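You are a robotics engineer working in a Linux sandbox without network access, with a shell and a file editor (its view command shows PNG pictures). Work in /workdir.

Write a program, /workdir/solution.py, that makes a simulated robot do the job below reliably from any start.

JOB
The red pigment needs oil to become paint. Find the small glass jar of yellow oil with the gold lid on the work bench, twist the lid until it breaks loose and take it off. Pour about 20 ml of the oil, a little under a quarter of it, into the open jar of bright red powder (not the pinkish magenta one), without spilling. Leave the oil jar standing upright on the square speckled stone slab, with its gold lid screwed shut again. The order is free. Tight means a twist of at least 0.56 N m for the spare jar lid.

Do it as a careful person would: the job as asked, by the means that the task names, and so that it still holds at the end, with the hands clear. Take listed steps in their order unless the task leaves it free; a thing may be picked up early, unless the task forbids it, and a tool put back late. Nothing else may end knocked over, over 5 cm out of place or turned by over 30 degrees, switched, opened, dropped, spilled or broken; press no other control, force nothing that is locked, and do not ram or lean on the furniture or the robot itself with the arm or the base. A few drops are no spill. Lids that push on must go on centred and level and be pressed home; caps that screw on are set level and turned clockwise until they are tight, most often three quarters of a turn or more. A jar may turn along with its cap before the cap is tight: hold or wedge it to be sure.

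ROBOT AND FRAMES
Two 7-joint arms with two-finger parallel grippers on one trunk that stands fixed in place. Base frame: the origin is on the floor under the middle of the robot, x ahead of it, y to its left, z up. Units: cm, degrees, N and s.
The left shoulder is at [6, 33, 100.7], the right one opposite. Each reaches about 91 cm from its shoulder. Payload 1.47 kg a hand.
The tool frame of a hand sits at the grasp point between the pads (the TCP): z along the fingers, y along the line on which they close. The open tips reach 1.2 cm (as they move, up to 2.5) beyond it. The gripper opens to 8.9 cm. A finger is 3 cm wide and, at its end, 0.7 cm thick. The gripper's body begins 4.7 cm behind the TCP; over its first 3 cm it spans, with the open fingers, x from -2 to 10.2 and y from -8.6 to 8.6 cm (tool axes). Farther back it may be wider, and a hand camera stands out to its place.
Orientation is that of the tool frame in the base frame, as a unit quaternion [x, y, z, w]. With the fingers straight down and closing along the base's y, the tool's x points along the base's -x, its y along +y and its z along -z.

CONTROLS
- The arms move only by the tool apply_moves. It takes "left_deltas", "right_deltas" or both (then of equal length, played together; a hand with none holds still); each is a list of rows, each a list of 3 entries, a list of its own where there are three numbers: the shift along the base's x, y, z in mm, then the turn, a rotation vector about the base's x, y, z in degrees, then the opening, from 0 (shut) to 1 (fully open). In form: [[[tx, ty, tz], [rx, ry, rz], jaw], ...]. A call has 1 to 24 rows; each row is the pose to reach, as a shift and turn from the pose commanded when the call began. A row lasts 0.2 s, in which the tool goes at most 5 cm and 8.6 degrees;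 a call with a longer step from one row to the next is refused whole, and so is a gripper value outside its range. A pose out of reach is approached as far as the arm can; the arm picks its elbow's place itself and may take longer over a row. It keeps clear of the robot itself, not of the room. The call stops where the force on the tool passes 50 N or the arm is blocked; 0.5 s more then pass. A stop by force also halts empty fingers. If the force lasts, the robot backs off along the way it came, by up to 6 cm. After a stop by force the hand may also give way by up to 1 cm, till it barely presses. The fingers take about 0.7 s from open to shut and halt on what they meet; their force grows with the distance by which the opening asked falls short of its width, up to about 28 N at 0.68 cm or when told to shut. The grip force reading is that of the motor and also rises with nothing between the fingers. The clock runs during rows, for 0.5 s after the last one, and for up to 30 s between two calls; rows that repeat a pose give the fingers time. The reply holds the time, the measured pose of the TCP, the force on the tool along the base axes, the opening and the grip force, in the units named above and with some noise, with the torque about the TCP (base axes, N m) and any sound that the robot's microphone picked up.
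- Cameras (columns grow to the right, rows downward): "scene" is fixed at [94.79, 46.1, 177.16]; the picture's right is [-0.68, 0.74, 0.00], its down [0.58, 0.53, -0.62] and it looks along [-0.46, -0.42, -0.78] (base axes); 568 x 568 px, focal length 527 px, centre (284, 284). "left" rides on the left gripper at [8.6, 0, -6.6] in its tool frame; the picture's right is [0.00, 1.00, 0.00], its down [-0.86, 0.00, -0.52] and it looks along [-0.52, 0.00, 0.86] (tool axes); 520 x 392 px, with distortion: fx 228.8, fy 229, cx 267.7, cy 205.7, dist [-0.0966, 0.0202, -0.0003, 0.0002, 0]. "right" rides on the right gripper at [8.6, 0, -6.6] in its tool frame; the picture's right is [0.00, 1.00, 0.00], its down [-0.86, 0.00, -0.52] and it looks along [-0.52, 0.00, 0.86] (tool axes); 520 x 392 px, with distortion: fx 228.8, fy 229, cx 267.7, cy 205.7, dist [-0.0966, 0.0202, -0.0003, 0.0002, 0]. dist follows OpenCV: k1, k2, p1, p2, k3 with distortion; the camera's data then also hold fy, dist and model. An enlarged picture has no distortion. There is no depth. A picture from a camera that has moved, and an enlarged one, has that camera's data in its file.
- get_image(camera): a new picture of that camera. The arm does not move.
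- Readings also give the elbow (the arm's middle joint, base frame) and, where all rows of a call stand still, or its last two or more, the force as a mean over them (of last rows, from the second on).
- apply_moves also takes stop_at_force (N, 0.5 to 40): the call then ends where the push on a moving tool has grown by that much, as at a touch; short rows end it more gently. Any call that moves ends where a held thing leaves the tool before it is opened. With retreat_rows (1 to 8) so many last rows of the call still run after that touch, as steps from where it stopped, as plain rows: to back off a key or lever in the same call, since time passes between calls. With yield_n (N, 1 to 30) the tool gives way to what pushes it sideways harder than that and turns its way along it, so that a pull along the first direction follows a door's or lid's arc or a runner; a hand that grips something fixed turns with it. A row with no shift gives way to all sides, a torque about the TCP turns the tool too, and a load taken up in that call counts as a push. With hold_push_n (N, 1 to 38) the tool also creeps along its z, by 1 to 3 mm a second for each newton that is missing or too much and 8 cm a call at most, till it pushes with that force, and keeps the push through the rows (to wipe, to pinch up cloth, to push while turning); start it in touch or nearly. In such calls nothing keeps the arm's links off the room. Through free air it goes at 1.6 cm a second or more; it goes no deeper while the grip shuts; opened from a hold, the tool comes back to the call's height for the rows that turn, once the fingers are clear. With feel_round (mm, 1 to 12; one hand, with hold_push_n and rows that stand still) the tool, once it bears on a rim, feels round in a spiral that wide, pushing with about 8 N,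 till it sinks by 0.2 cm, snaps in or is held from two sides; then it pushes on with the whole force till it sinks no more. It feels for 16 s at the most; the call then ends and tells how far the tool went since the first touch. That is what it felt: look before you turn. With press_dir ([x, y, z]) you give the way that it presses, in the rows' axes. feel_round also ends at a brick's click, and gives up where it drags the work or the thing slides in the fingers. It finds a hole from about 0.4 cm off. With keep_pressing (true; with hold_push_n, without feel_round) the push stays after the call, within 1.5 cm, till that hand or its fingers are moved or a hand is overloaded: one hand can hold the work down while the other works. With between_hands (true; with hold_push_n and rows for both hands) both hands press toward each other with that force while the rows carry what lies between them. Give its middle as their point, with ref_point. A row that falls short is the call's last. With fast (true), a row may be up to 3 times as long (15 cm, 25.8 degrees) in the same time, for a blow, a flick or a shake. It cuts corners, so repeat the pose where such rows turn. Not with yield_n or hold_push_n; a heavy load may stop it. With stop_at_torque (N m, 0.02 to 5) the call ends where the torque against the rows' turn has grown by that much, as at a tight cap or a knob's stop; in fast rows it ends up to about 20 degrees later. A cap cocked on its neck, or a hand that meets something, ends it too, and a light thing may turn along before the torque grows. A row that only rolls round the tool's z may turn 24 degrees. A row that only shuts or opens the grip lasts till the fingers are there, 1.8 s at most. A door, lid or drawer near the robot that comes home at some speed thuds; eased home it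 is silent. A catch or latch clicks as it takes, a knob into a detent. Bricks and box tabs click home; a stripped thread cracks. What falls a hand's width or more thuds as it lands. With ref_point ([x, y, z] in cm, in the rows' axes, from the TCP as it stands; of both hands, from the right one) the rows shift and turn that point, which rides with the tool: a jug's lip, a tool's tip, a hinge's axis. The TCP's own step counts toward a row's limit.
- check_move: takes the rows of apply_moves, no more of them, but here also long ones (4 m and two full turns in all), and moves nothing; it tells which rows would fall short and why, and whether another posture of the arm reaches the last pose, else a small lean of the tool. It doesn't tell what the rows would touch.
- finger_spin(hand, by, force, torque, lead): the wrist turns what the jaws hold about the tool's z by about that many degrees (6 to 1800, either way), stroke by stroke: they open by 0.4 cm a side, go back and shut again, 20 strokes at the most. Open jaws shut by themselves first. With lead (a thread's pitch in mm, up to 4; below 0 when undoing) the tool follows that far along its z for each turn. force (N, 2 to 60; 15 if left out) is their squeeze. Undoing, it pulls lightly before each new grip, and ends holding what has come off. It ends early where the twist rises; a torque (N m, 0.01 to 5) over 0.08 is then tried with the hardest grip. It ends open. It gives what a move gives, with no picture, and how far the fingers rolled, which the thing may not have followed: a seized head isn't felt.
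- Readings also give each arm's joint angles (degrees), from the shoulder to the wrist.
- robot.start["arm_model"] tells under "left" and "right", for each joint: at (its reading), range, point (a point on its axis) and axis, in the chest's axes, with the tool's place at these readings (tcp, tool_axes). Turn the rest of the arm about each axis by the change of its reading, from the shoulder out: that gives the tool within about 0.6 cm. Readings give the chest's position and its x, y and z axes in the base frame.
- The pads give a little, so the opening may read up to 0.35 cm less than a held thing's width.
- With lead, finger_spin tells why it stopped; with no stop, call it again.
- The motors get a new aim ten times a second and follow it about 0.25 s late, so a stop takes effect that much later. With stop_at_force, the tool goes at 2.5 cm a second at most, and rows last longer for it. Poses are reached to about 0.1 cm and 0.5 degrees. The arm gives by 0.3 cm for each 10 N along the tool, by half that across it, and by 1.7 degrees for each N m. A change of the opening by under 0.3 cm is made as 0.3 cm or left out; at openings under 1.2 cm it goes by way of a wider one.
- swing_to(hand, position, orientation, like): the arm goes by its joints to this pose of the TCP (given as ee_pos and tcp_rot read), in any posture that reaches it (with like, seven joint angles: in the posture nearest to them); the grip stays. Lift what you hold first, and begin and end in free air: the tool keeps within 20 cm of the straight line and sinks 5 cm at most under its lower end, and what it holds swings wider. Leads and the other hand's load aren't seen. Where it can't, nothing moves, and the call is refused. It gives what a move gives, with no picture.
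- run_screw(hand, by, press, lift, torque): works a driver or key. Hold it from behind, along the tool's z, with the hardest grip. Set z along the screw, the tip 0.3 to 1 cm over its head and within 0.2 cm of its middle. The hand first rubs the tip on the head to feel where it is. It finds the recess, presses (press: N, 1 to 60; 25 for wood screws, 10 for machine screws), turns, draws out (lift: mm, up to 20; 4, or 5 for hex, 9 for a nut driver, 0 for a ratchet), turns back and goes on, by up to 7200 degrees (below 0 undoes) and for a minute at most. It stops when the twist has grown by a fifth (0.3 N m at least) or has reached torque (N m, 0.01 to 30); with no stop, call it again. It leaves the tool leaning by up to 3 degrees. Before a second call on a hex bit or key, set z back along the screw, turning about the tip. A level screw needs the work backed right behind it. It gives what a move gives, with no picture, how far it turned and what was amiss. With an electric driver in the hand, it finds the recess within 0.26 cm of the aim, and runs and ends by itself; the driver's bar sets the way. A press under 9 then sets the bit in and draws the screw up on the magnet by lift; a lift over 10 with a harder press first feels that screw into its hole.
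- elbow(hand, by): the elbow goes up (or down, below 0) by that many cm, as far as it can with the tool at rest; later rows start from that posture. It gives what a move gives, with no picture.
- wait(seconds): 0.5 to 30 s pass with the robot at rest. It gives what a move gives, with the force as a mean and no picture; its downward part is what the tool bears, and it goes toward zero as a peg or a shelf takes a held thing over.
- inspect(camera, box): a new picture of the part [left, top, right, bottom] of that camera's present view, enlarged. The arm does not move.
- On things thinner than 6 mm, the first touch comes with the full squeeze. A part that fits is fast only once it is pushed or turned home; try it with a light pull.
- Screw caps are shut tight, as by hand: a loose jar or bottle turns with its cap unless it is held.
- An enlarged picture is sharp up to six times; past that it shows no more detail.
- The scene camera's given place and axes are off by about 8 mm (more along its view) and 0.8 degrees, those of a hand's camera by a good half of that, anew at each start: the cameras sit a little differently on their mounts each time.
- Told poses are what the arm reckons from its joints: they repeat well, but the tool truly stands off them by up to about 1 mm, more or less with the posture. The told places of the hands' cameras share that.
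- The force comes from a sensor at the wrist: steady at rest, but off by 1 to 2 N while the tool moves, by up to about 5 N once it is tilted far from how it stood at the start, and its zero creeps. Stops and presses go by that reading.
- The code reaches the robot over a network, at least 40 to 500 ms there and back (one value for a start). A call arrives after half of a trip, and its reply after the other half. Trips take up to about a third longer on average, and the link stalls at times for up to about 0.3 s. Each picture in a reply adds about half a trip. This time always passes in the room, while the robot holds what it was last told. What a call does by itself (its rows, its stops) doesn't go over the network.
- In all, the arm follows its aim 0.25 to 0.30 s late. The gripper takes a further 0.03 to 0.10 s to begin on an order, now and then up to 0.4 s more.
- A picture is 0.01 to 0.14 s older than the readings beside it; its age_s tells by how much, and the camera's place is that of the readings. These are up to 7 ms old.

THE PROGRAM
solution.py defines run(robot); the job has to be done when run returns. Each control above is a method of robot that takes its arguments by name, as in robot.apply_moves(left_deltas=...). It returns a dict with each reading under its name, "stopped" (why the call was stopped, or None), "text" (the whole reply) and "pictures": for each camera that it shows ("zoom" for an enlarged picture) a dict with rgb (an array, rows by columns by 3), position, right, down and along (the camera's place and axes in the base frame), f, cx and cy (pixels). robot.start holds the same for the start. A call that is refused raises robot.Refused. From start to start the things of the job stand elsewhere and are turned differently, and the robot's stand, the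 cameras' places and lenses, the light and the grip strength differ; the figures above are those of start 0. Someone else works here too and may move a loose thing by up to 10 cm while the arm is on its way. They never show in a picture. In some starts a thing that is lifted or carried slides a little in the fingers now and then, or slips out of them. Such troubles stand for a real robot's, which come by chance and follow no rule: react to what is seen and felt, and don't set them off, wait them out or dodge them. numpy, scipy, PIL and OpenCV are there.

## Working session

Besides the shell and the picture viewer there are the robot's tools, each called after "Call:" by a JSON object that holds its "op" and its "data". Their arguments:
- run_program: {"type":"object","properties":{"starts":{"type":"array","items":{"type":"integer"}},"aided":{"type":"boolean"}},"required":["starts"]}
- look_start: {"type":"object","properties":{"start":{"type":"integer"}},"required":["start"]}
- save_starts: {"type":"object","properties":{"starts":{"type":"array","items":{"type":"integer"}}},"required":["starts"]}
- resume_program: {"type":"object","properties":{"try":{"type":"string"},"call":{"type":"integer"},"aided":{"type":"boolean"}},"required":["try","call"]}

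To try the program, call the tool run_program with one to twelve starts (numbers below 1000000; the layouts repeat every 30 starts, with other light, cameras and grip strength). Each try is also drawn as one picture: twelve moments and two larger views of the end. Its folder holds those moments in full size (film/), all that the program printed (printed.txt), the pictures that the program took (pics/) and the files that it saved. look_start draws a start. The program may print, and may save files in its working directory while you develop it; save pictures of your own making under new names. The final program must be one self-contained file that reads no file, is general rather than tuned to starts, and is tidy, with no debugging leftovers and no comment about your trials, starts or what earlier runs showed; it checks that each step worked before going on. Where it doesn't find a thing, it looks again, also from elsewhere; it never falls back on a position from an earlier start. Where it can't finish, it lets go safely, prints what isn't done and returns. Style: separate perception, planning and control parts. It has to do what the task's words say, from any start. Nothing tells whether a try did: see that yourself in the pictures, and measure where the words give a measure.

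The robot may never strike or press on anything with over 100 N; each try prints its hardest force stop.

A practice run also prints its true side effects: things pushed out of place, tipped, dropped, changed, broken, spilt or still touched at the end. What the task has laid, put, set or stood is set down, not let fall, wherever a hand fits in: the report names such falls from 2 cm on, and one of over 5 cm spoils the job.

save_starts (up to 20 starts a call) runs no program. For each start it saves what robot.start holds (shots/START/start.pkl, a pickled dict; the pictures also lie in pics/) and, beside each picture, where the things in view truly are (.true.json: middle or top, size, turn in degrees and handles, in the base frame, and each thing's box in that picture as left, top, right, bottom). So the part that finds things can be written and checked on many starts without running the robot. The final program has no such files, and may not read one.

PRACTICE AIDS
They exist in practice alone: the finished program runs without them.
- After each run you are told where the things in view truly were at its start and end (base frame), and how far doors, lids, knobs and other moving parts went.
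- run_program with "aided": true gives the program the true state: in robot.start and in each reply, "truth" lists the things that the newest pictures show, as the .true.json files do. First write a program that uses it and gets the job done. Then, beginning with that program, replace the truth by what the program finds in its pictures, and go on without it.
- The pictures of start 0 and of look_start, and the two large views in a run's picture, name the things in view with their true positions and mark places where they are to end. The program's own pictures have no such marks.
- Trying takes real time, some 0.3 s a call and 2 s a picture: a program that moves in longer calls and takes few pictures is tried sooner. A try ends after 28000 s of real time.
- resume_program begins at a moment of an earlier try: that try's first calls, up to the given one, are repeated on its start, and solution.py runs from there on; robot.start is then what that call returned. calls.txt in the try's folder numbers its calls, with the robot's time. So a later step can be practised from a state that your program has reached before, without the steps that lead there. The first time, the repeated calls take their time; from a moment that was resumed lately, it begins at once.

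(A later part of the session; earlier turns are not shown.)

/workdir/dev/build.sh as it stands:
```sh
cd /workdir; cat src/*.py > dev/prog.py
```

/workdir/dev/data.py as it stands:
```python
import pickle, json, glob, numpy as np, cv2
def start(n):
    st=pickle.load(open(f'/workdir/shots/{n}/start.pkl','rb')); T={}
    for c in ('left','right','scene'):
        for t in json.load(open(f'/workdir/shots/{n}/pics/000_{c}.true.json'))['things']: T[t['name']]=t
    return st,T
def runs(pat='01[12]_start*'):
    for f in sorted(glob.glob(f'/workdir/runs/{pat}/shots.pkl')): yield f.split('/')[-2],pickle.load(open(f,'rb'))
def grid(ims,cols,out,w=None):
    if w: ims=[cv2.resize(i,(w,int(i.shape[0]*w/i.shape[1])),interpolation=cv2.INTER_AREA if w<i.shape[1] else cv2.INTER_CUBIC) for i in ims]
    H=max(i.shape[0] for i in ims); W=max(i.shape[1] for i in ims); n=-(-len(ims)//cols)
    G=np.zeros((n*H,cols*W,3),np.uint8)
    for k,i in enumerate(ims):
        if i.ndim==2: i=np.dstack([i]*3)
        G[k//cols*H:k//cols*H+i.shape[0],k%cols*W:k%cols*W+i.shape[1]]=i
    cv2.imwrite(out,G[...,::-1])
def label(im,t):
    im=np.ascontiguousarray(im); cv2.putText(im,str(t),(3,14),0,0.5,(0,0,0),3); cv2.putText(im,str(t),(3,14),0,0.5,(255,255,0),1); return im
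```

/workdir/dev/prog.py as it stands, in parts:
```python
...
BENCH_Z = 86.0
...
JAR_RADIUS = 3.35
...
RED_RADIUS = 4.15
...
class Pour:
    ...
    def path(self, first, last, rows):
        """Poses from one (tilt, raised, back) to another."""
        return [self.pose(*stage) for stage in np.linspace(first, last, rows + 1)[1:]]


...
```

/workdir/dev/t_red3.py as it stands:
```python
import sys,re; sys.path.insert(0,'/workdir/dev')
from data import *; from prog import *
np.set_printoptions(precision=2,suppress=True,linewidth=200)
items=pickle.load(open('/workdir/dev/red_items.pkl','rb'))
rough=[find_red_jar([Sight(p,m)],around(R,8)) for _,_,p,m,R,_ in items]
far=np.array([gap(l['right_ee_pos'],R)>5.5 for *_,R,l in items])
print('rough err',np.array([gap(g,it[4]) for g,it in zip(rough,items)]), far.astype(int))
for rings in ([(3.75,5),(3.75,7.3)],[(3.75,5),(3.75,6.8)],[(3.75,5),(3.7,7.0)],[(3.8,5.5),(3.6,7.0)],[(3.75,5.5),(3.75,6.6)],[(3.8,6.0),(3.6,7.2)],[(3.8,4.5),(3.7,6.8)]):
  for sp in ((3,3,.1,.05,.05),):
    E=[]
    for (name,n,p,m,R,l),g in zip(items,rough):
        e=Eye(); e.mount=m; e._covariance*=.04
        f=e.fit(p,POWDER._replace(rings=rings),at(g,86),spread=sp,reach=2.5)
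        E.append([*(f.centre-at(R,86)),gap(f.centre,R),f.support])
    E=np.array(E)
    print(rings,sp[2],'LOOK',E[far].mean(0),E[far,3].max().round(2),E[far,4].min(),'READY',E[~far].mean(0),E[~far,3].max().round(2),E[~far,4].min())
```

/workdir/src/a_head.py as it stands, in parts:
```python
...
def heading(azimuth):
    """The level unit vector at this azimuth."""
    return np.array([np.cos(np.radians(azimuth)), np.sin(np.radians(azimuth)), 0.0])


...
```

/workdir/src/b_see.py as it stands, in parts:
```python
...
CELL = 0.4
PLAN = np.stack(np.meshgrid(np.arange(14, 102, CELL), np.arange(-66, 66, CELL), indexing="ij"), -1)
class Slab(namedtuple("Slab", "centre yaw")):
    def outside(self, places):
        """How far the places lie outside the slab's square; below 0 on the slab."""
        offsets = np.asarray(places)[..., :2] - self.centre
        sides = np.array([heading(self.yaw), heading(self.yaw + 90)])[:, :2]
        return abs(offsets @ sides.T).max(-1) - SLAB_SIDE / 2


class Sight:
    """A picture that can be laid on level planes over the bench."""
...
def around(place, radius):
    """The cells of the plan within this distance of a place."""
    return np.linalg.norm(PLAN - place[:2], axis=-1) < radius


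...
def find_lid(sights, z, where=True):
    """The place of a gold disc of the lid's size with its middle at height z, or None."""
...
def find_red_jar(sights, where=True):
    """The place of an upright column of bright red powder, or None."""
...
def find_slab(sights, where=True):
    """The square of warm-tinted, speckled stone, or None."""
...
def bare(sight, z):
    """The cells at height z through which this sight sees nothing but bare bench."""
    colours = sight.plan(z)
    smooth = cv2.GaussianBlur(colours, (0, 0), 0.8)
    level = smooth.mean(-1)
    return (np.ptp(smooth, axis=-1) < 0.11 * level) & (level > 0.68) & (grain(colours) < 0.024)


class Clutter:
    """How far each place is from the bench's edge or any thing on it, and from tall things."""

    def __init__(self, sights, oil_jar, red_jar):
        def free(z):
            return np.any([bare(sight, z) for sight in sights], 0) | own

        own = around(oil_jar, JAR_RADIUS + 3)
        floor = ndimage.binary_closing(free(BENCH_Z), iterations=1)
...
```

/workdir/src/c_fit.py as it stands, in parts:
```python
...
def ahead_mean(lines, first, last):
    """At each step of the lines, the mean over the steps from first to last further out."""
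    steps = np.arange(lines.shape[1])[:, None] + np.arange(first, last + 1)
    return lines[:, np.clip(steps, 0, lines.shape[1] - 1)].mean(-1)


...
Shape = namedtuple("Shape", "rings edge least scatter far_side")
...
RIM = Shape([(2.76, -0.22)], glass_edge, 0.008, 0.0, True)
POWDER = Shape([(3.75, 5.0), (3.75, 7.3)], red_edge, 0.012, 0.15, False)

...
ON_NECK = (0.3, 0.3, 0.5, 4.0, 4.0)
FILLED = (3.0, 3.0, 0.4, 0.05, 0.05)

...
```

```bash
cd /workdir && sed -i 's/^far=.*/far=np.array([n_ not in (103,104,106,136,140,122,102,107,118,100) or (nm,n_) in (("015_start4",102),("016_start0",104),("016_start3",100),("016_start6",100),("016_start6",102),("016_start12",100)) for nm,n_,*_ in items]); print([(i[0][4:],i[1],int(f)) for i,f in zip(items,far)])/; s/^for rings in .*/for rings in ([(3.8,6.0),(3.6,7.2)],[(3.8,6.5),(3.6,7.6)],[(3.75,7.0),(3.6,7.6)],[(3.75,7.3)],[(3.7,7.5)],[(3.75,6.0),(3.6,7.7)]):/' dev/t_red3.py && python3 - <<'E'
import re
s=open('/workdir/dev/t_red3.py').read()
s=re.sub(r'^far=.*$','far=np.array([l["right_ee_pos"][2]>0 and gap(at(l["right_ee_pos"],0),R)>0 and (np.array(R[:2])-l["right_ee_pos"][:2])@Rotation.from_quat(l["right_tcp_rot"]).as_matrix()[:2,2]>3.8 for *_,R,l in items])',s,flags=re.M)
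open('/workdir/dev/t_red3.py','w').write(s)
E
python3 dev/t_red3.py
```

```text
rough err [1.46 1.78 1.24 1.76 1.3  1.81 1.36 1.7  1.48 1.74 1.57 2.18 1.37 2.   1.37 1.68 1.36 1.71 1.49 1.41 1.67 1.34 1.29 1.61] [1 0 1 0 1 0 1 0 1 0 1 0 1 0 1 0 1 0 1 1 0 1 1 0]
[(3.8, 6.0), (3.6, 7.2)] 0.1 LOOK [0.08 0.31 0.02 0.32 0.96] 0.41 0.89 READY [ 0.72  1.3  -0.04  1.59  0.36] 2.0 0.3
[(3.8, 6.5), (3.6, 7.6)] 0.1 LOOK [ 0.03  0.13 -0.03  0.14  0.97] 0.23 0.94 READY [ 0.74  1.18 -0.04  1.54  0.36] 1.92 0.28
[(3.75, 7.0), (3.6, 7.6)] 0.1 LOOK [-0.04 -0.02  0.04  0.07  0.96] 0.11 0.89 READY [ 0.57  1.11 -0.04  1.42  0.37] 1.76 0.3
[(3.75, 7.3)] 0.1 LOOK [ 0.63  1.55 -0.01  1.76  0.63] 3.32 0.41 READY [ 0.63  1.03 -0.04  1.4   0.34] 1.77 0.16
[(3.7, 7.5)] 0.1 LOOK [ 0.76  1.87 -0.02  2.12  0.56] 3.15 0.4 READY [ 0.4   0.92 -0.04  1.19  0.36] 1.63 0.23
[(3.75, 6.0), (3.6, 7.7)] 0.1 LOOK [ 0.03  0.15 -0.06  0.16  0.94] 0.25 0.8 READY [ 0.72  1.16 -0.04  1.5   0.34] 1.96 0.21
```

```bash
cd /workdir && python3 - <<'E'
p='src/c_fit.py'; s=open(p).read()
s=s.replace("POWDER = Shape([(3.75, 5.0), (3.75, 7.3)], red_edge","POWDER = Shape([(3.8, 6.5), (3.6, 7.6)], red_edge")
s=s.replace("FILLED = (3.0, 3.0, 0.4, 0.05, 0.05)","FILLED = (3.0, 3.0, 0.15, 0.05, 0.05)")
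open(p,'w').write(s)
p='src/b_see.py'; s=open(p).read()
i=s.index('class Clutter:')
s=s[:i]+'''def bench_top(floor):
    """The bench's cells: those that bare cells enclose, behind its straight front edge."""
    def edge(yaw):
        depths = np.rint((PLAN - PLAN[0, 0] + [0, PLAN[0, 0, 1]]) @ heading(yaw)[:2] / CELL)
        depths = np.maximum(depths, 0).astype(int)
        counts = np.bincount(depths.ravel(), floor.ravel())[None]
        step = (ahead_mean(counts, 0, 8) - ahead_mean(counts, -9, -1))[0]
        return step.max(), depths >= np.argmax(step)

    floor = floor & max(map(edge, range(-20, 21)), key=lambda found: found[0])[1]
    top = np.zeros(floor.shape, np.uint8)
    cv2.fillConvexPoly(top, cv2.convexHull(cv2.findNonZero(floor.astype(np.uint8))), 1)
    return top > 0


class Clutter:
    """How far each place is from the bench's edge or any thing on it, and from tall things.

    The oil jar and the slab are left out. Each new look clears more of what was hidden.
    """

    def __init__(self):
        self._floor = np.zeros(PLAN.shape[:2], bool)
        self._low = self._floor.copy()
        self._to_any = self._to_tall = None

    def update(self, sights, oil_jar, red_jar, slab):
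        for sight in sights:
            self._floor |= bare(sight, BENCH_Z)
            self._low |= bare(sight, BENCH_Z + 3) | bare(sight, BENCH_Z + 6)
        self._floor |= around(oil_jar, JAR_RADIUS + 3)
        if slab is not None:
            self._floor |= slab.outside(PLAN) < 2.5
        floor = ndimage.binary_closing(self._floor)
        parts, _ = ndimage.label(floor)
        floor = parts == 1 + np.argmax(np.bincount(parts.ravel())[1:])
        top = bench_top(floor)
        tall = ndimage.binary_erosion(top, iterations=3) & ~floor & ~self._low
        tall = ndimage.binary_opening(tall, iterations=3)
        if red_jar is not None:
            tall |= around(red_jar, RED_RADIUS)
        self._to_any = ndimage.distance_transform_edt(floor & top & ~tall) * CELL
        self._to_tall = ndimage.distance_transform_edt(~tall) * CELL

    @staticmethod
    def _look_up(distances, places):
        cells = (np.atleast_2d(places)[:, :2] - PLAN[0, 0]) / CELL
        return ndimage.map_coordinates(distances, cells.T, order=1, mode="nearest")

    def to_anything(self, places):
        return self._look_up(self._to_any, places)

    def to_tall(self, places):
        return self._look_up(self._to_tall, places)


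'''
s=s.replace("""        depths = np.rint((PLAN - PLAN[0, 0] + [0, PLAN[0, 0, 1]]) @ heading(yaw)[:2] / CELL)
        depths = np.maximum(depths, 0).astype(int)
""","""        depths = np.maximum(np.rint(PLAN @ heading(yaw)[:2] / CELL), 0).astype(int)
""")
open(p,'w').write(s)
E
sh dev/build.sh
cat > dev/t_clut2.py <<'E'
import sys,time; sys.path.insert(0,'/workdir/dev')
from data import *; from prog import *
def draw(c,known,t,k=1.0):
    im=np.zeros(PLAN.shape[:2]+(3,),np.uint8); im[c._to_any>0]=200; im[c._to_tall==0]=(220,40,40)
    im=np.ascontiguousarray(cv2.resize(im,None,fx=k,fy=k)[::-1,::-1])
    H,W=im.shape[:2]
    def px(p): return int(W-1-(p[1]+66)/CELL*k),int(H-1-(p[0]-14)/CELL*k)
    cv2.circle(im,px(known['spare jar']['centre']),int(8*k),(255,255,0),1); cv2.circle(im,px(known['red pigment jar']['centre']),int(10*k),(0,255,0),1)
    s=known['granite grinding slab']; P=[px(np.array(s['centre'])+14.14*heading(s['yaw']+45+90*j)) for j in range(4)]
    cv2.polylines(im,[np.array(P)],True,(0,120,255),1)
    return label(im,t),px
if __name__=='__main__':
  ims=[]; out={}
  for n in range(30):
    st,T=start(n); sights=[Sight(st['pictures'][c]) for c in ('scene','left','right')]
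    sl=find_slab(sights); red=find_red_jar(sights); jar=find_lid(sights,94.25)
    t=time.time(); c=Clutter(); c.update(sights,jar,red,sl); dt=time.time()-t
    ims.append(draw(c,T,str(n))[0]); out[n]=(c,jar,red,sl,T)
  pickle.dump(out,open('/workdir/dev/clut.pkl','wb')); print(dt)
  grid(ims,5,'/workdir/pics/m1.png')
E
python3 dev/t_clut2.py
```

```text
0.15156984329223633
```

View /workdir/pics/m1.png

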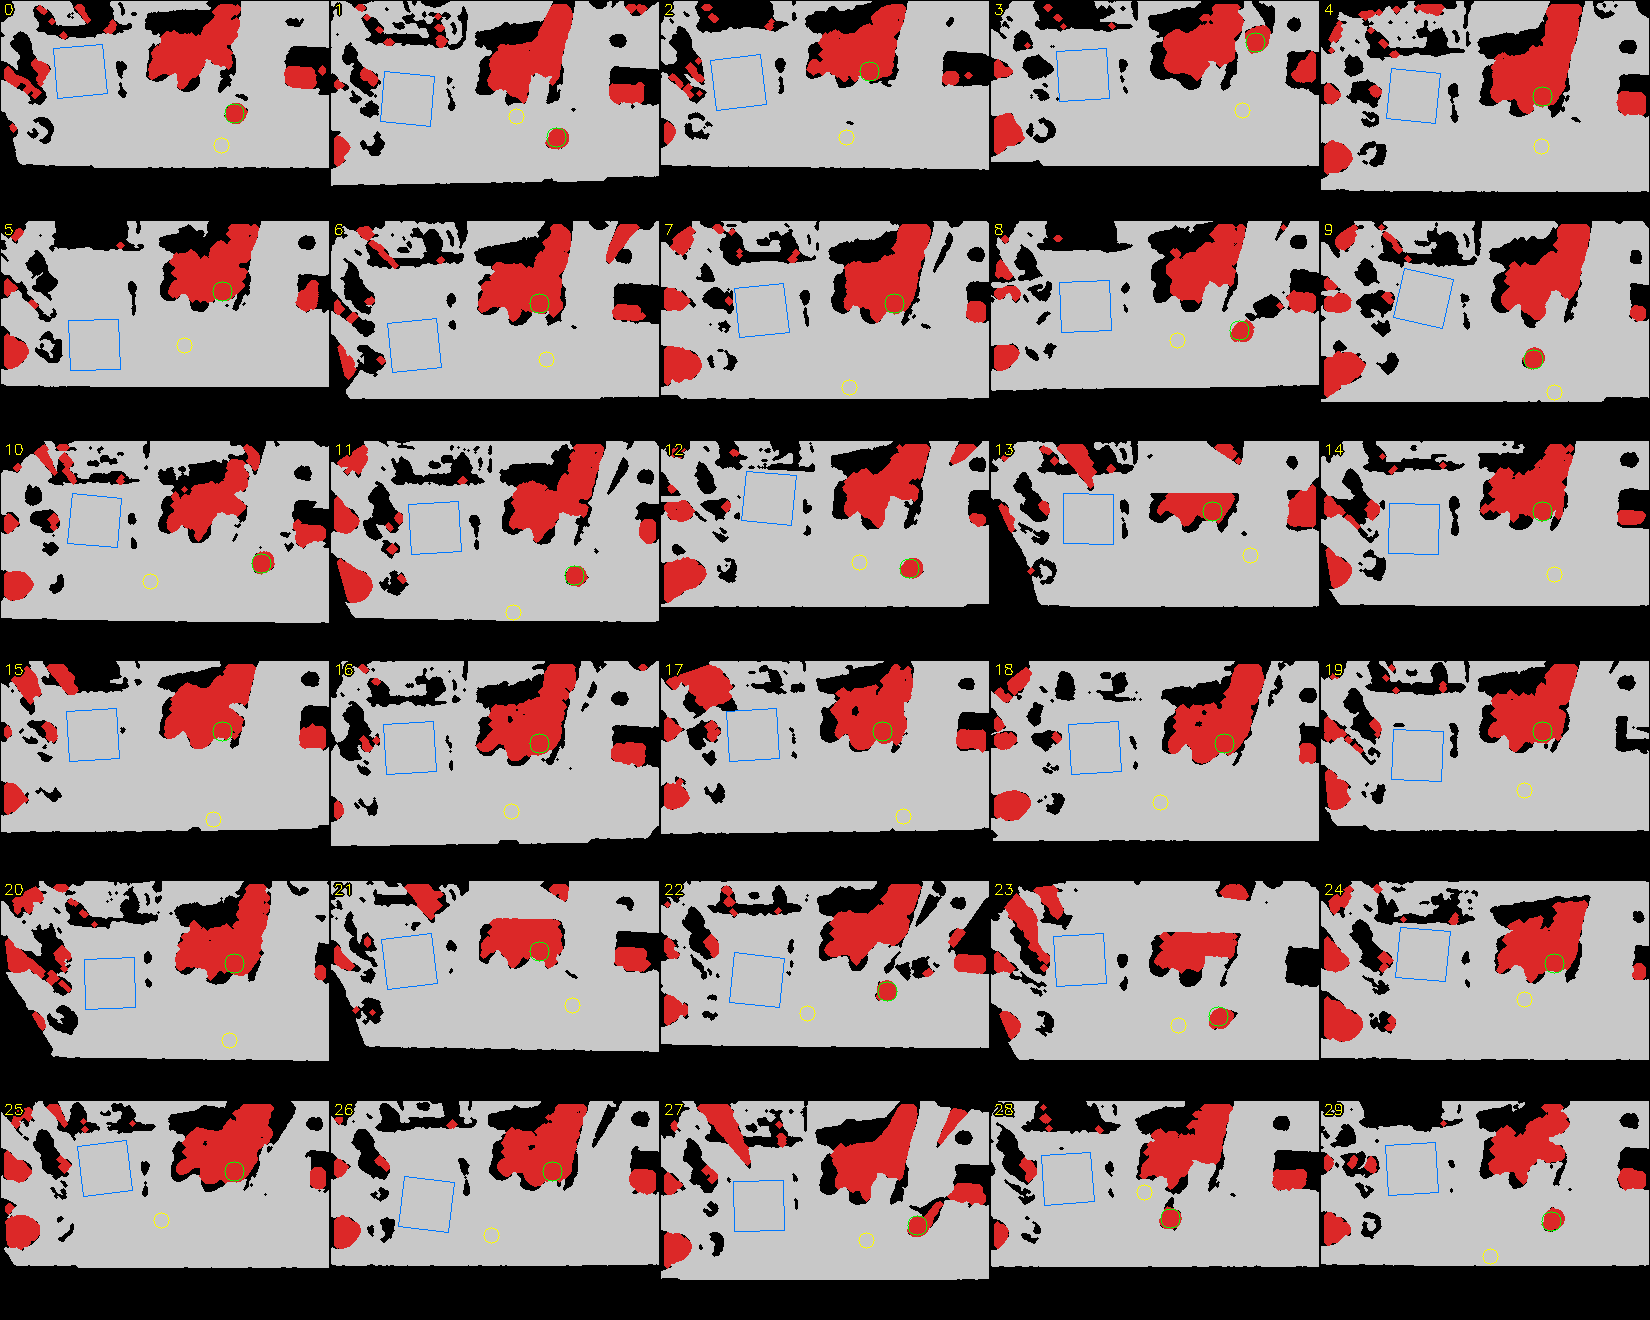

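```bash
cd /workdir && python3 - <<'E'
import sys; sys.path.insert(0,'dev')
from data import *
ims=[start(n)[0]['pictures'][c]['rgb'] for n,c in ((13,'left'),(13,'right'),(21,'right'))]
it=pickle.load(open('dev/red_items.pkl','rb')); ims+= [it[7][2]['rgb'],it[10][2]['rgb']]
d=pickle.load(open('runs/016_start10/shots.pkl','rb')); ims+=[[s for s in d['shots'] if s['tag']=='_slid'][0]['pic']['rgb']]
grid(ims,3,'pics/m1.png')
E
```

```text
Traceback (most recent call last):
  File "<stdin>", line 5, in <module>
IndexError: list index out of range
```

View /workdir/pics/m1.png

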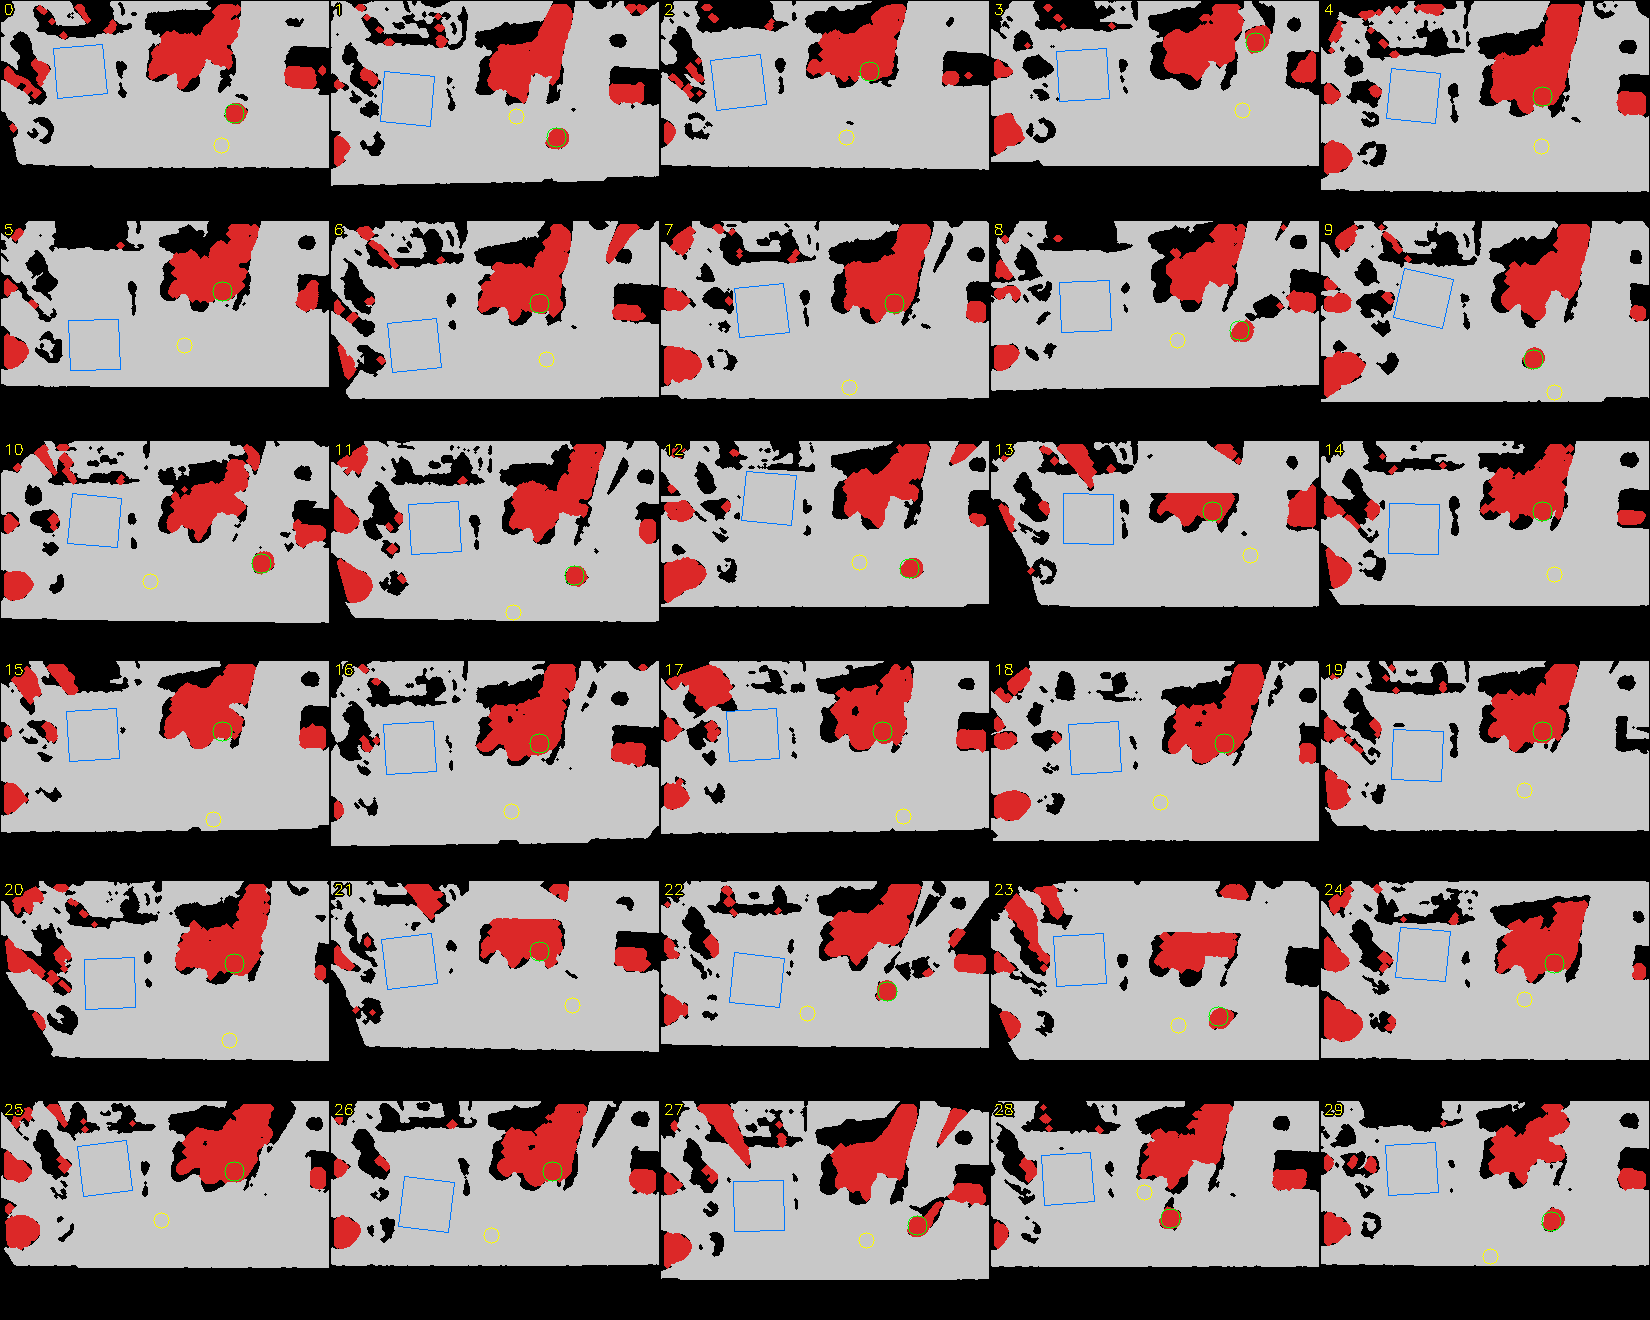

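```bash
cd /workdir && python3 - <<'E'
import sys; sys.path.insert(0,'dev')
from data import *
ims=[start(n)[0]['pictures'][c]['rgb'] for n,c in ((13,'left'),(13,'right'))]
it=pickle.load(open('dev/red_items.pkl','rb')); ims+= [it[7][2]['rgb']]
grid(ims,3,'pics/m2.png',420)
E
```

```text
(no output)
```

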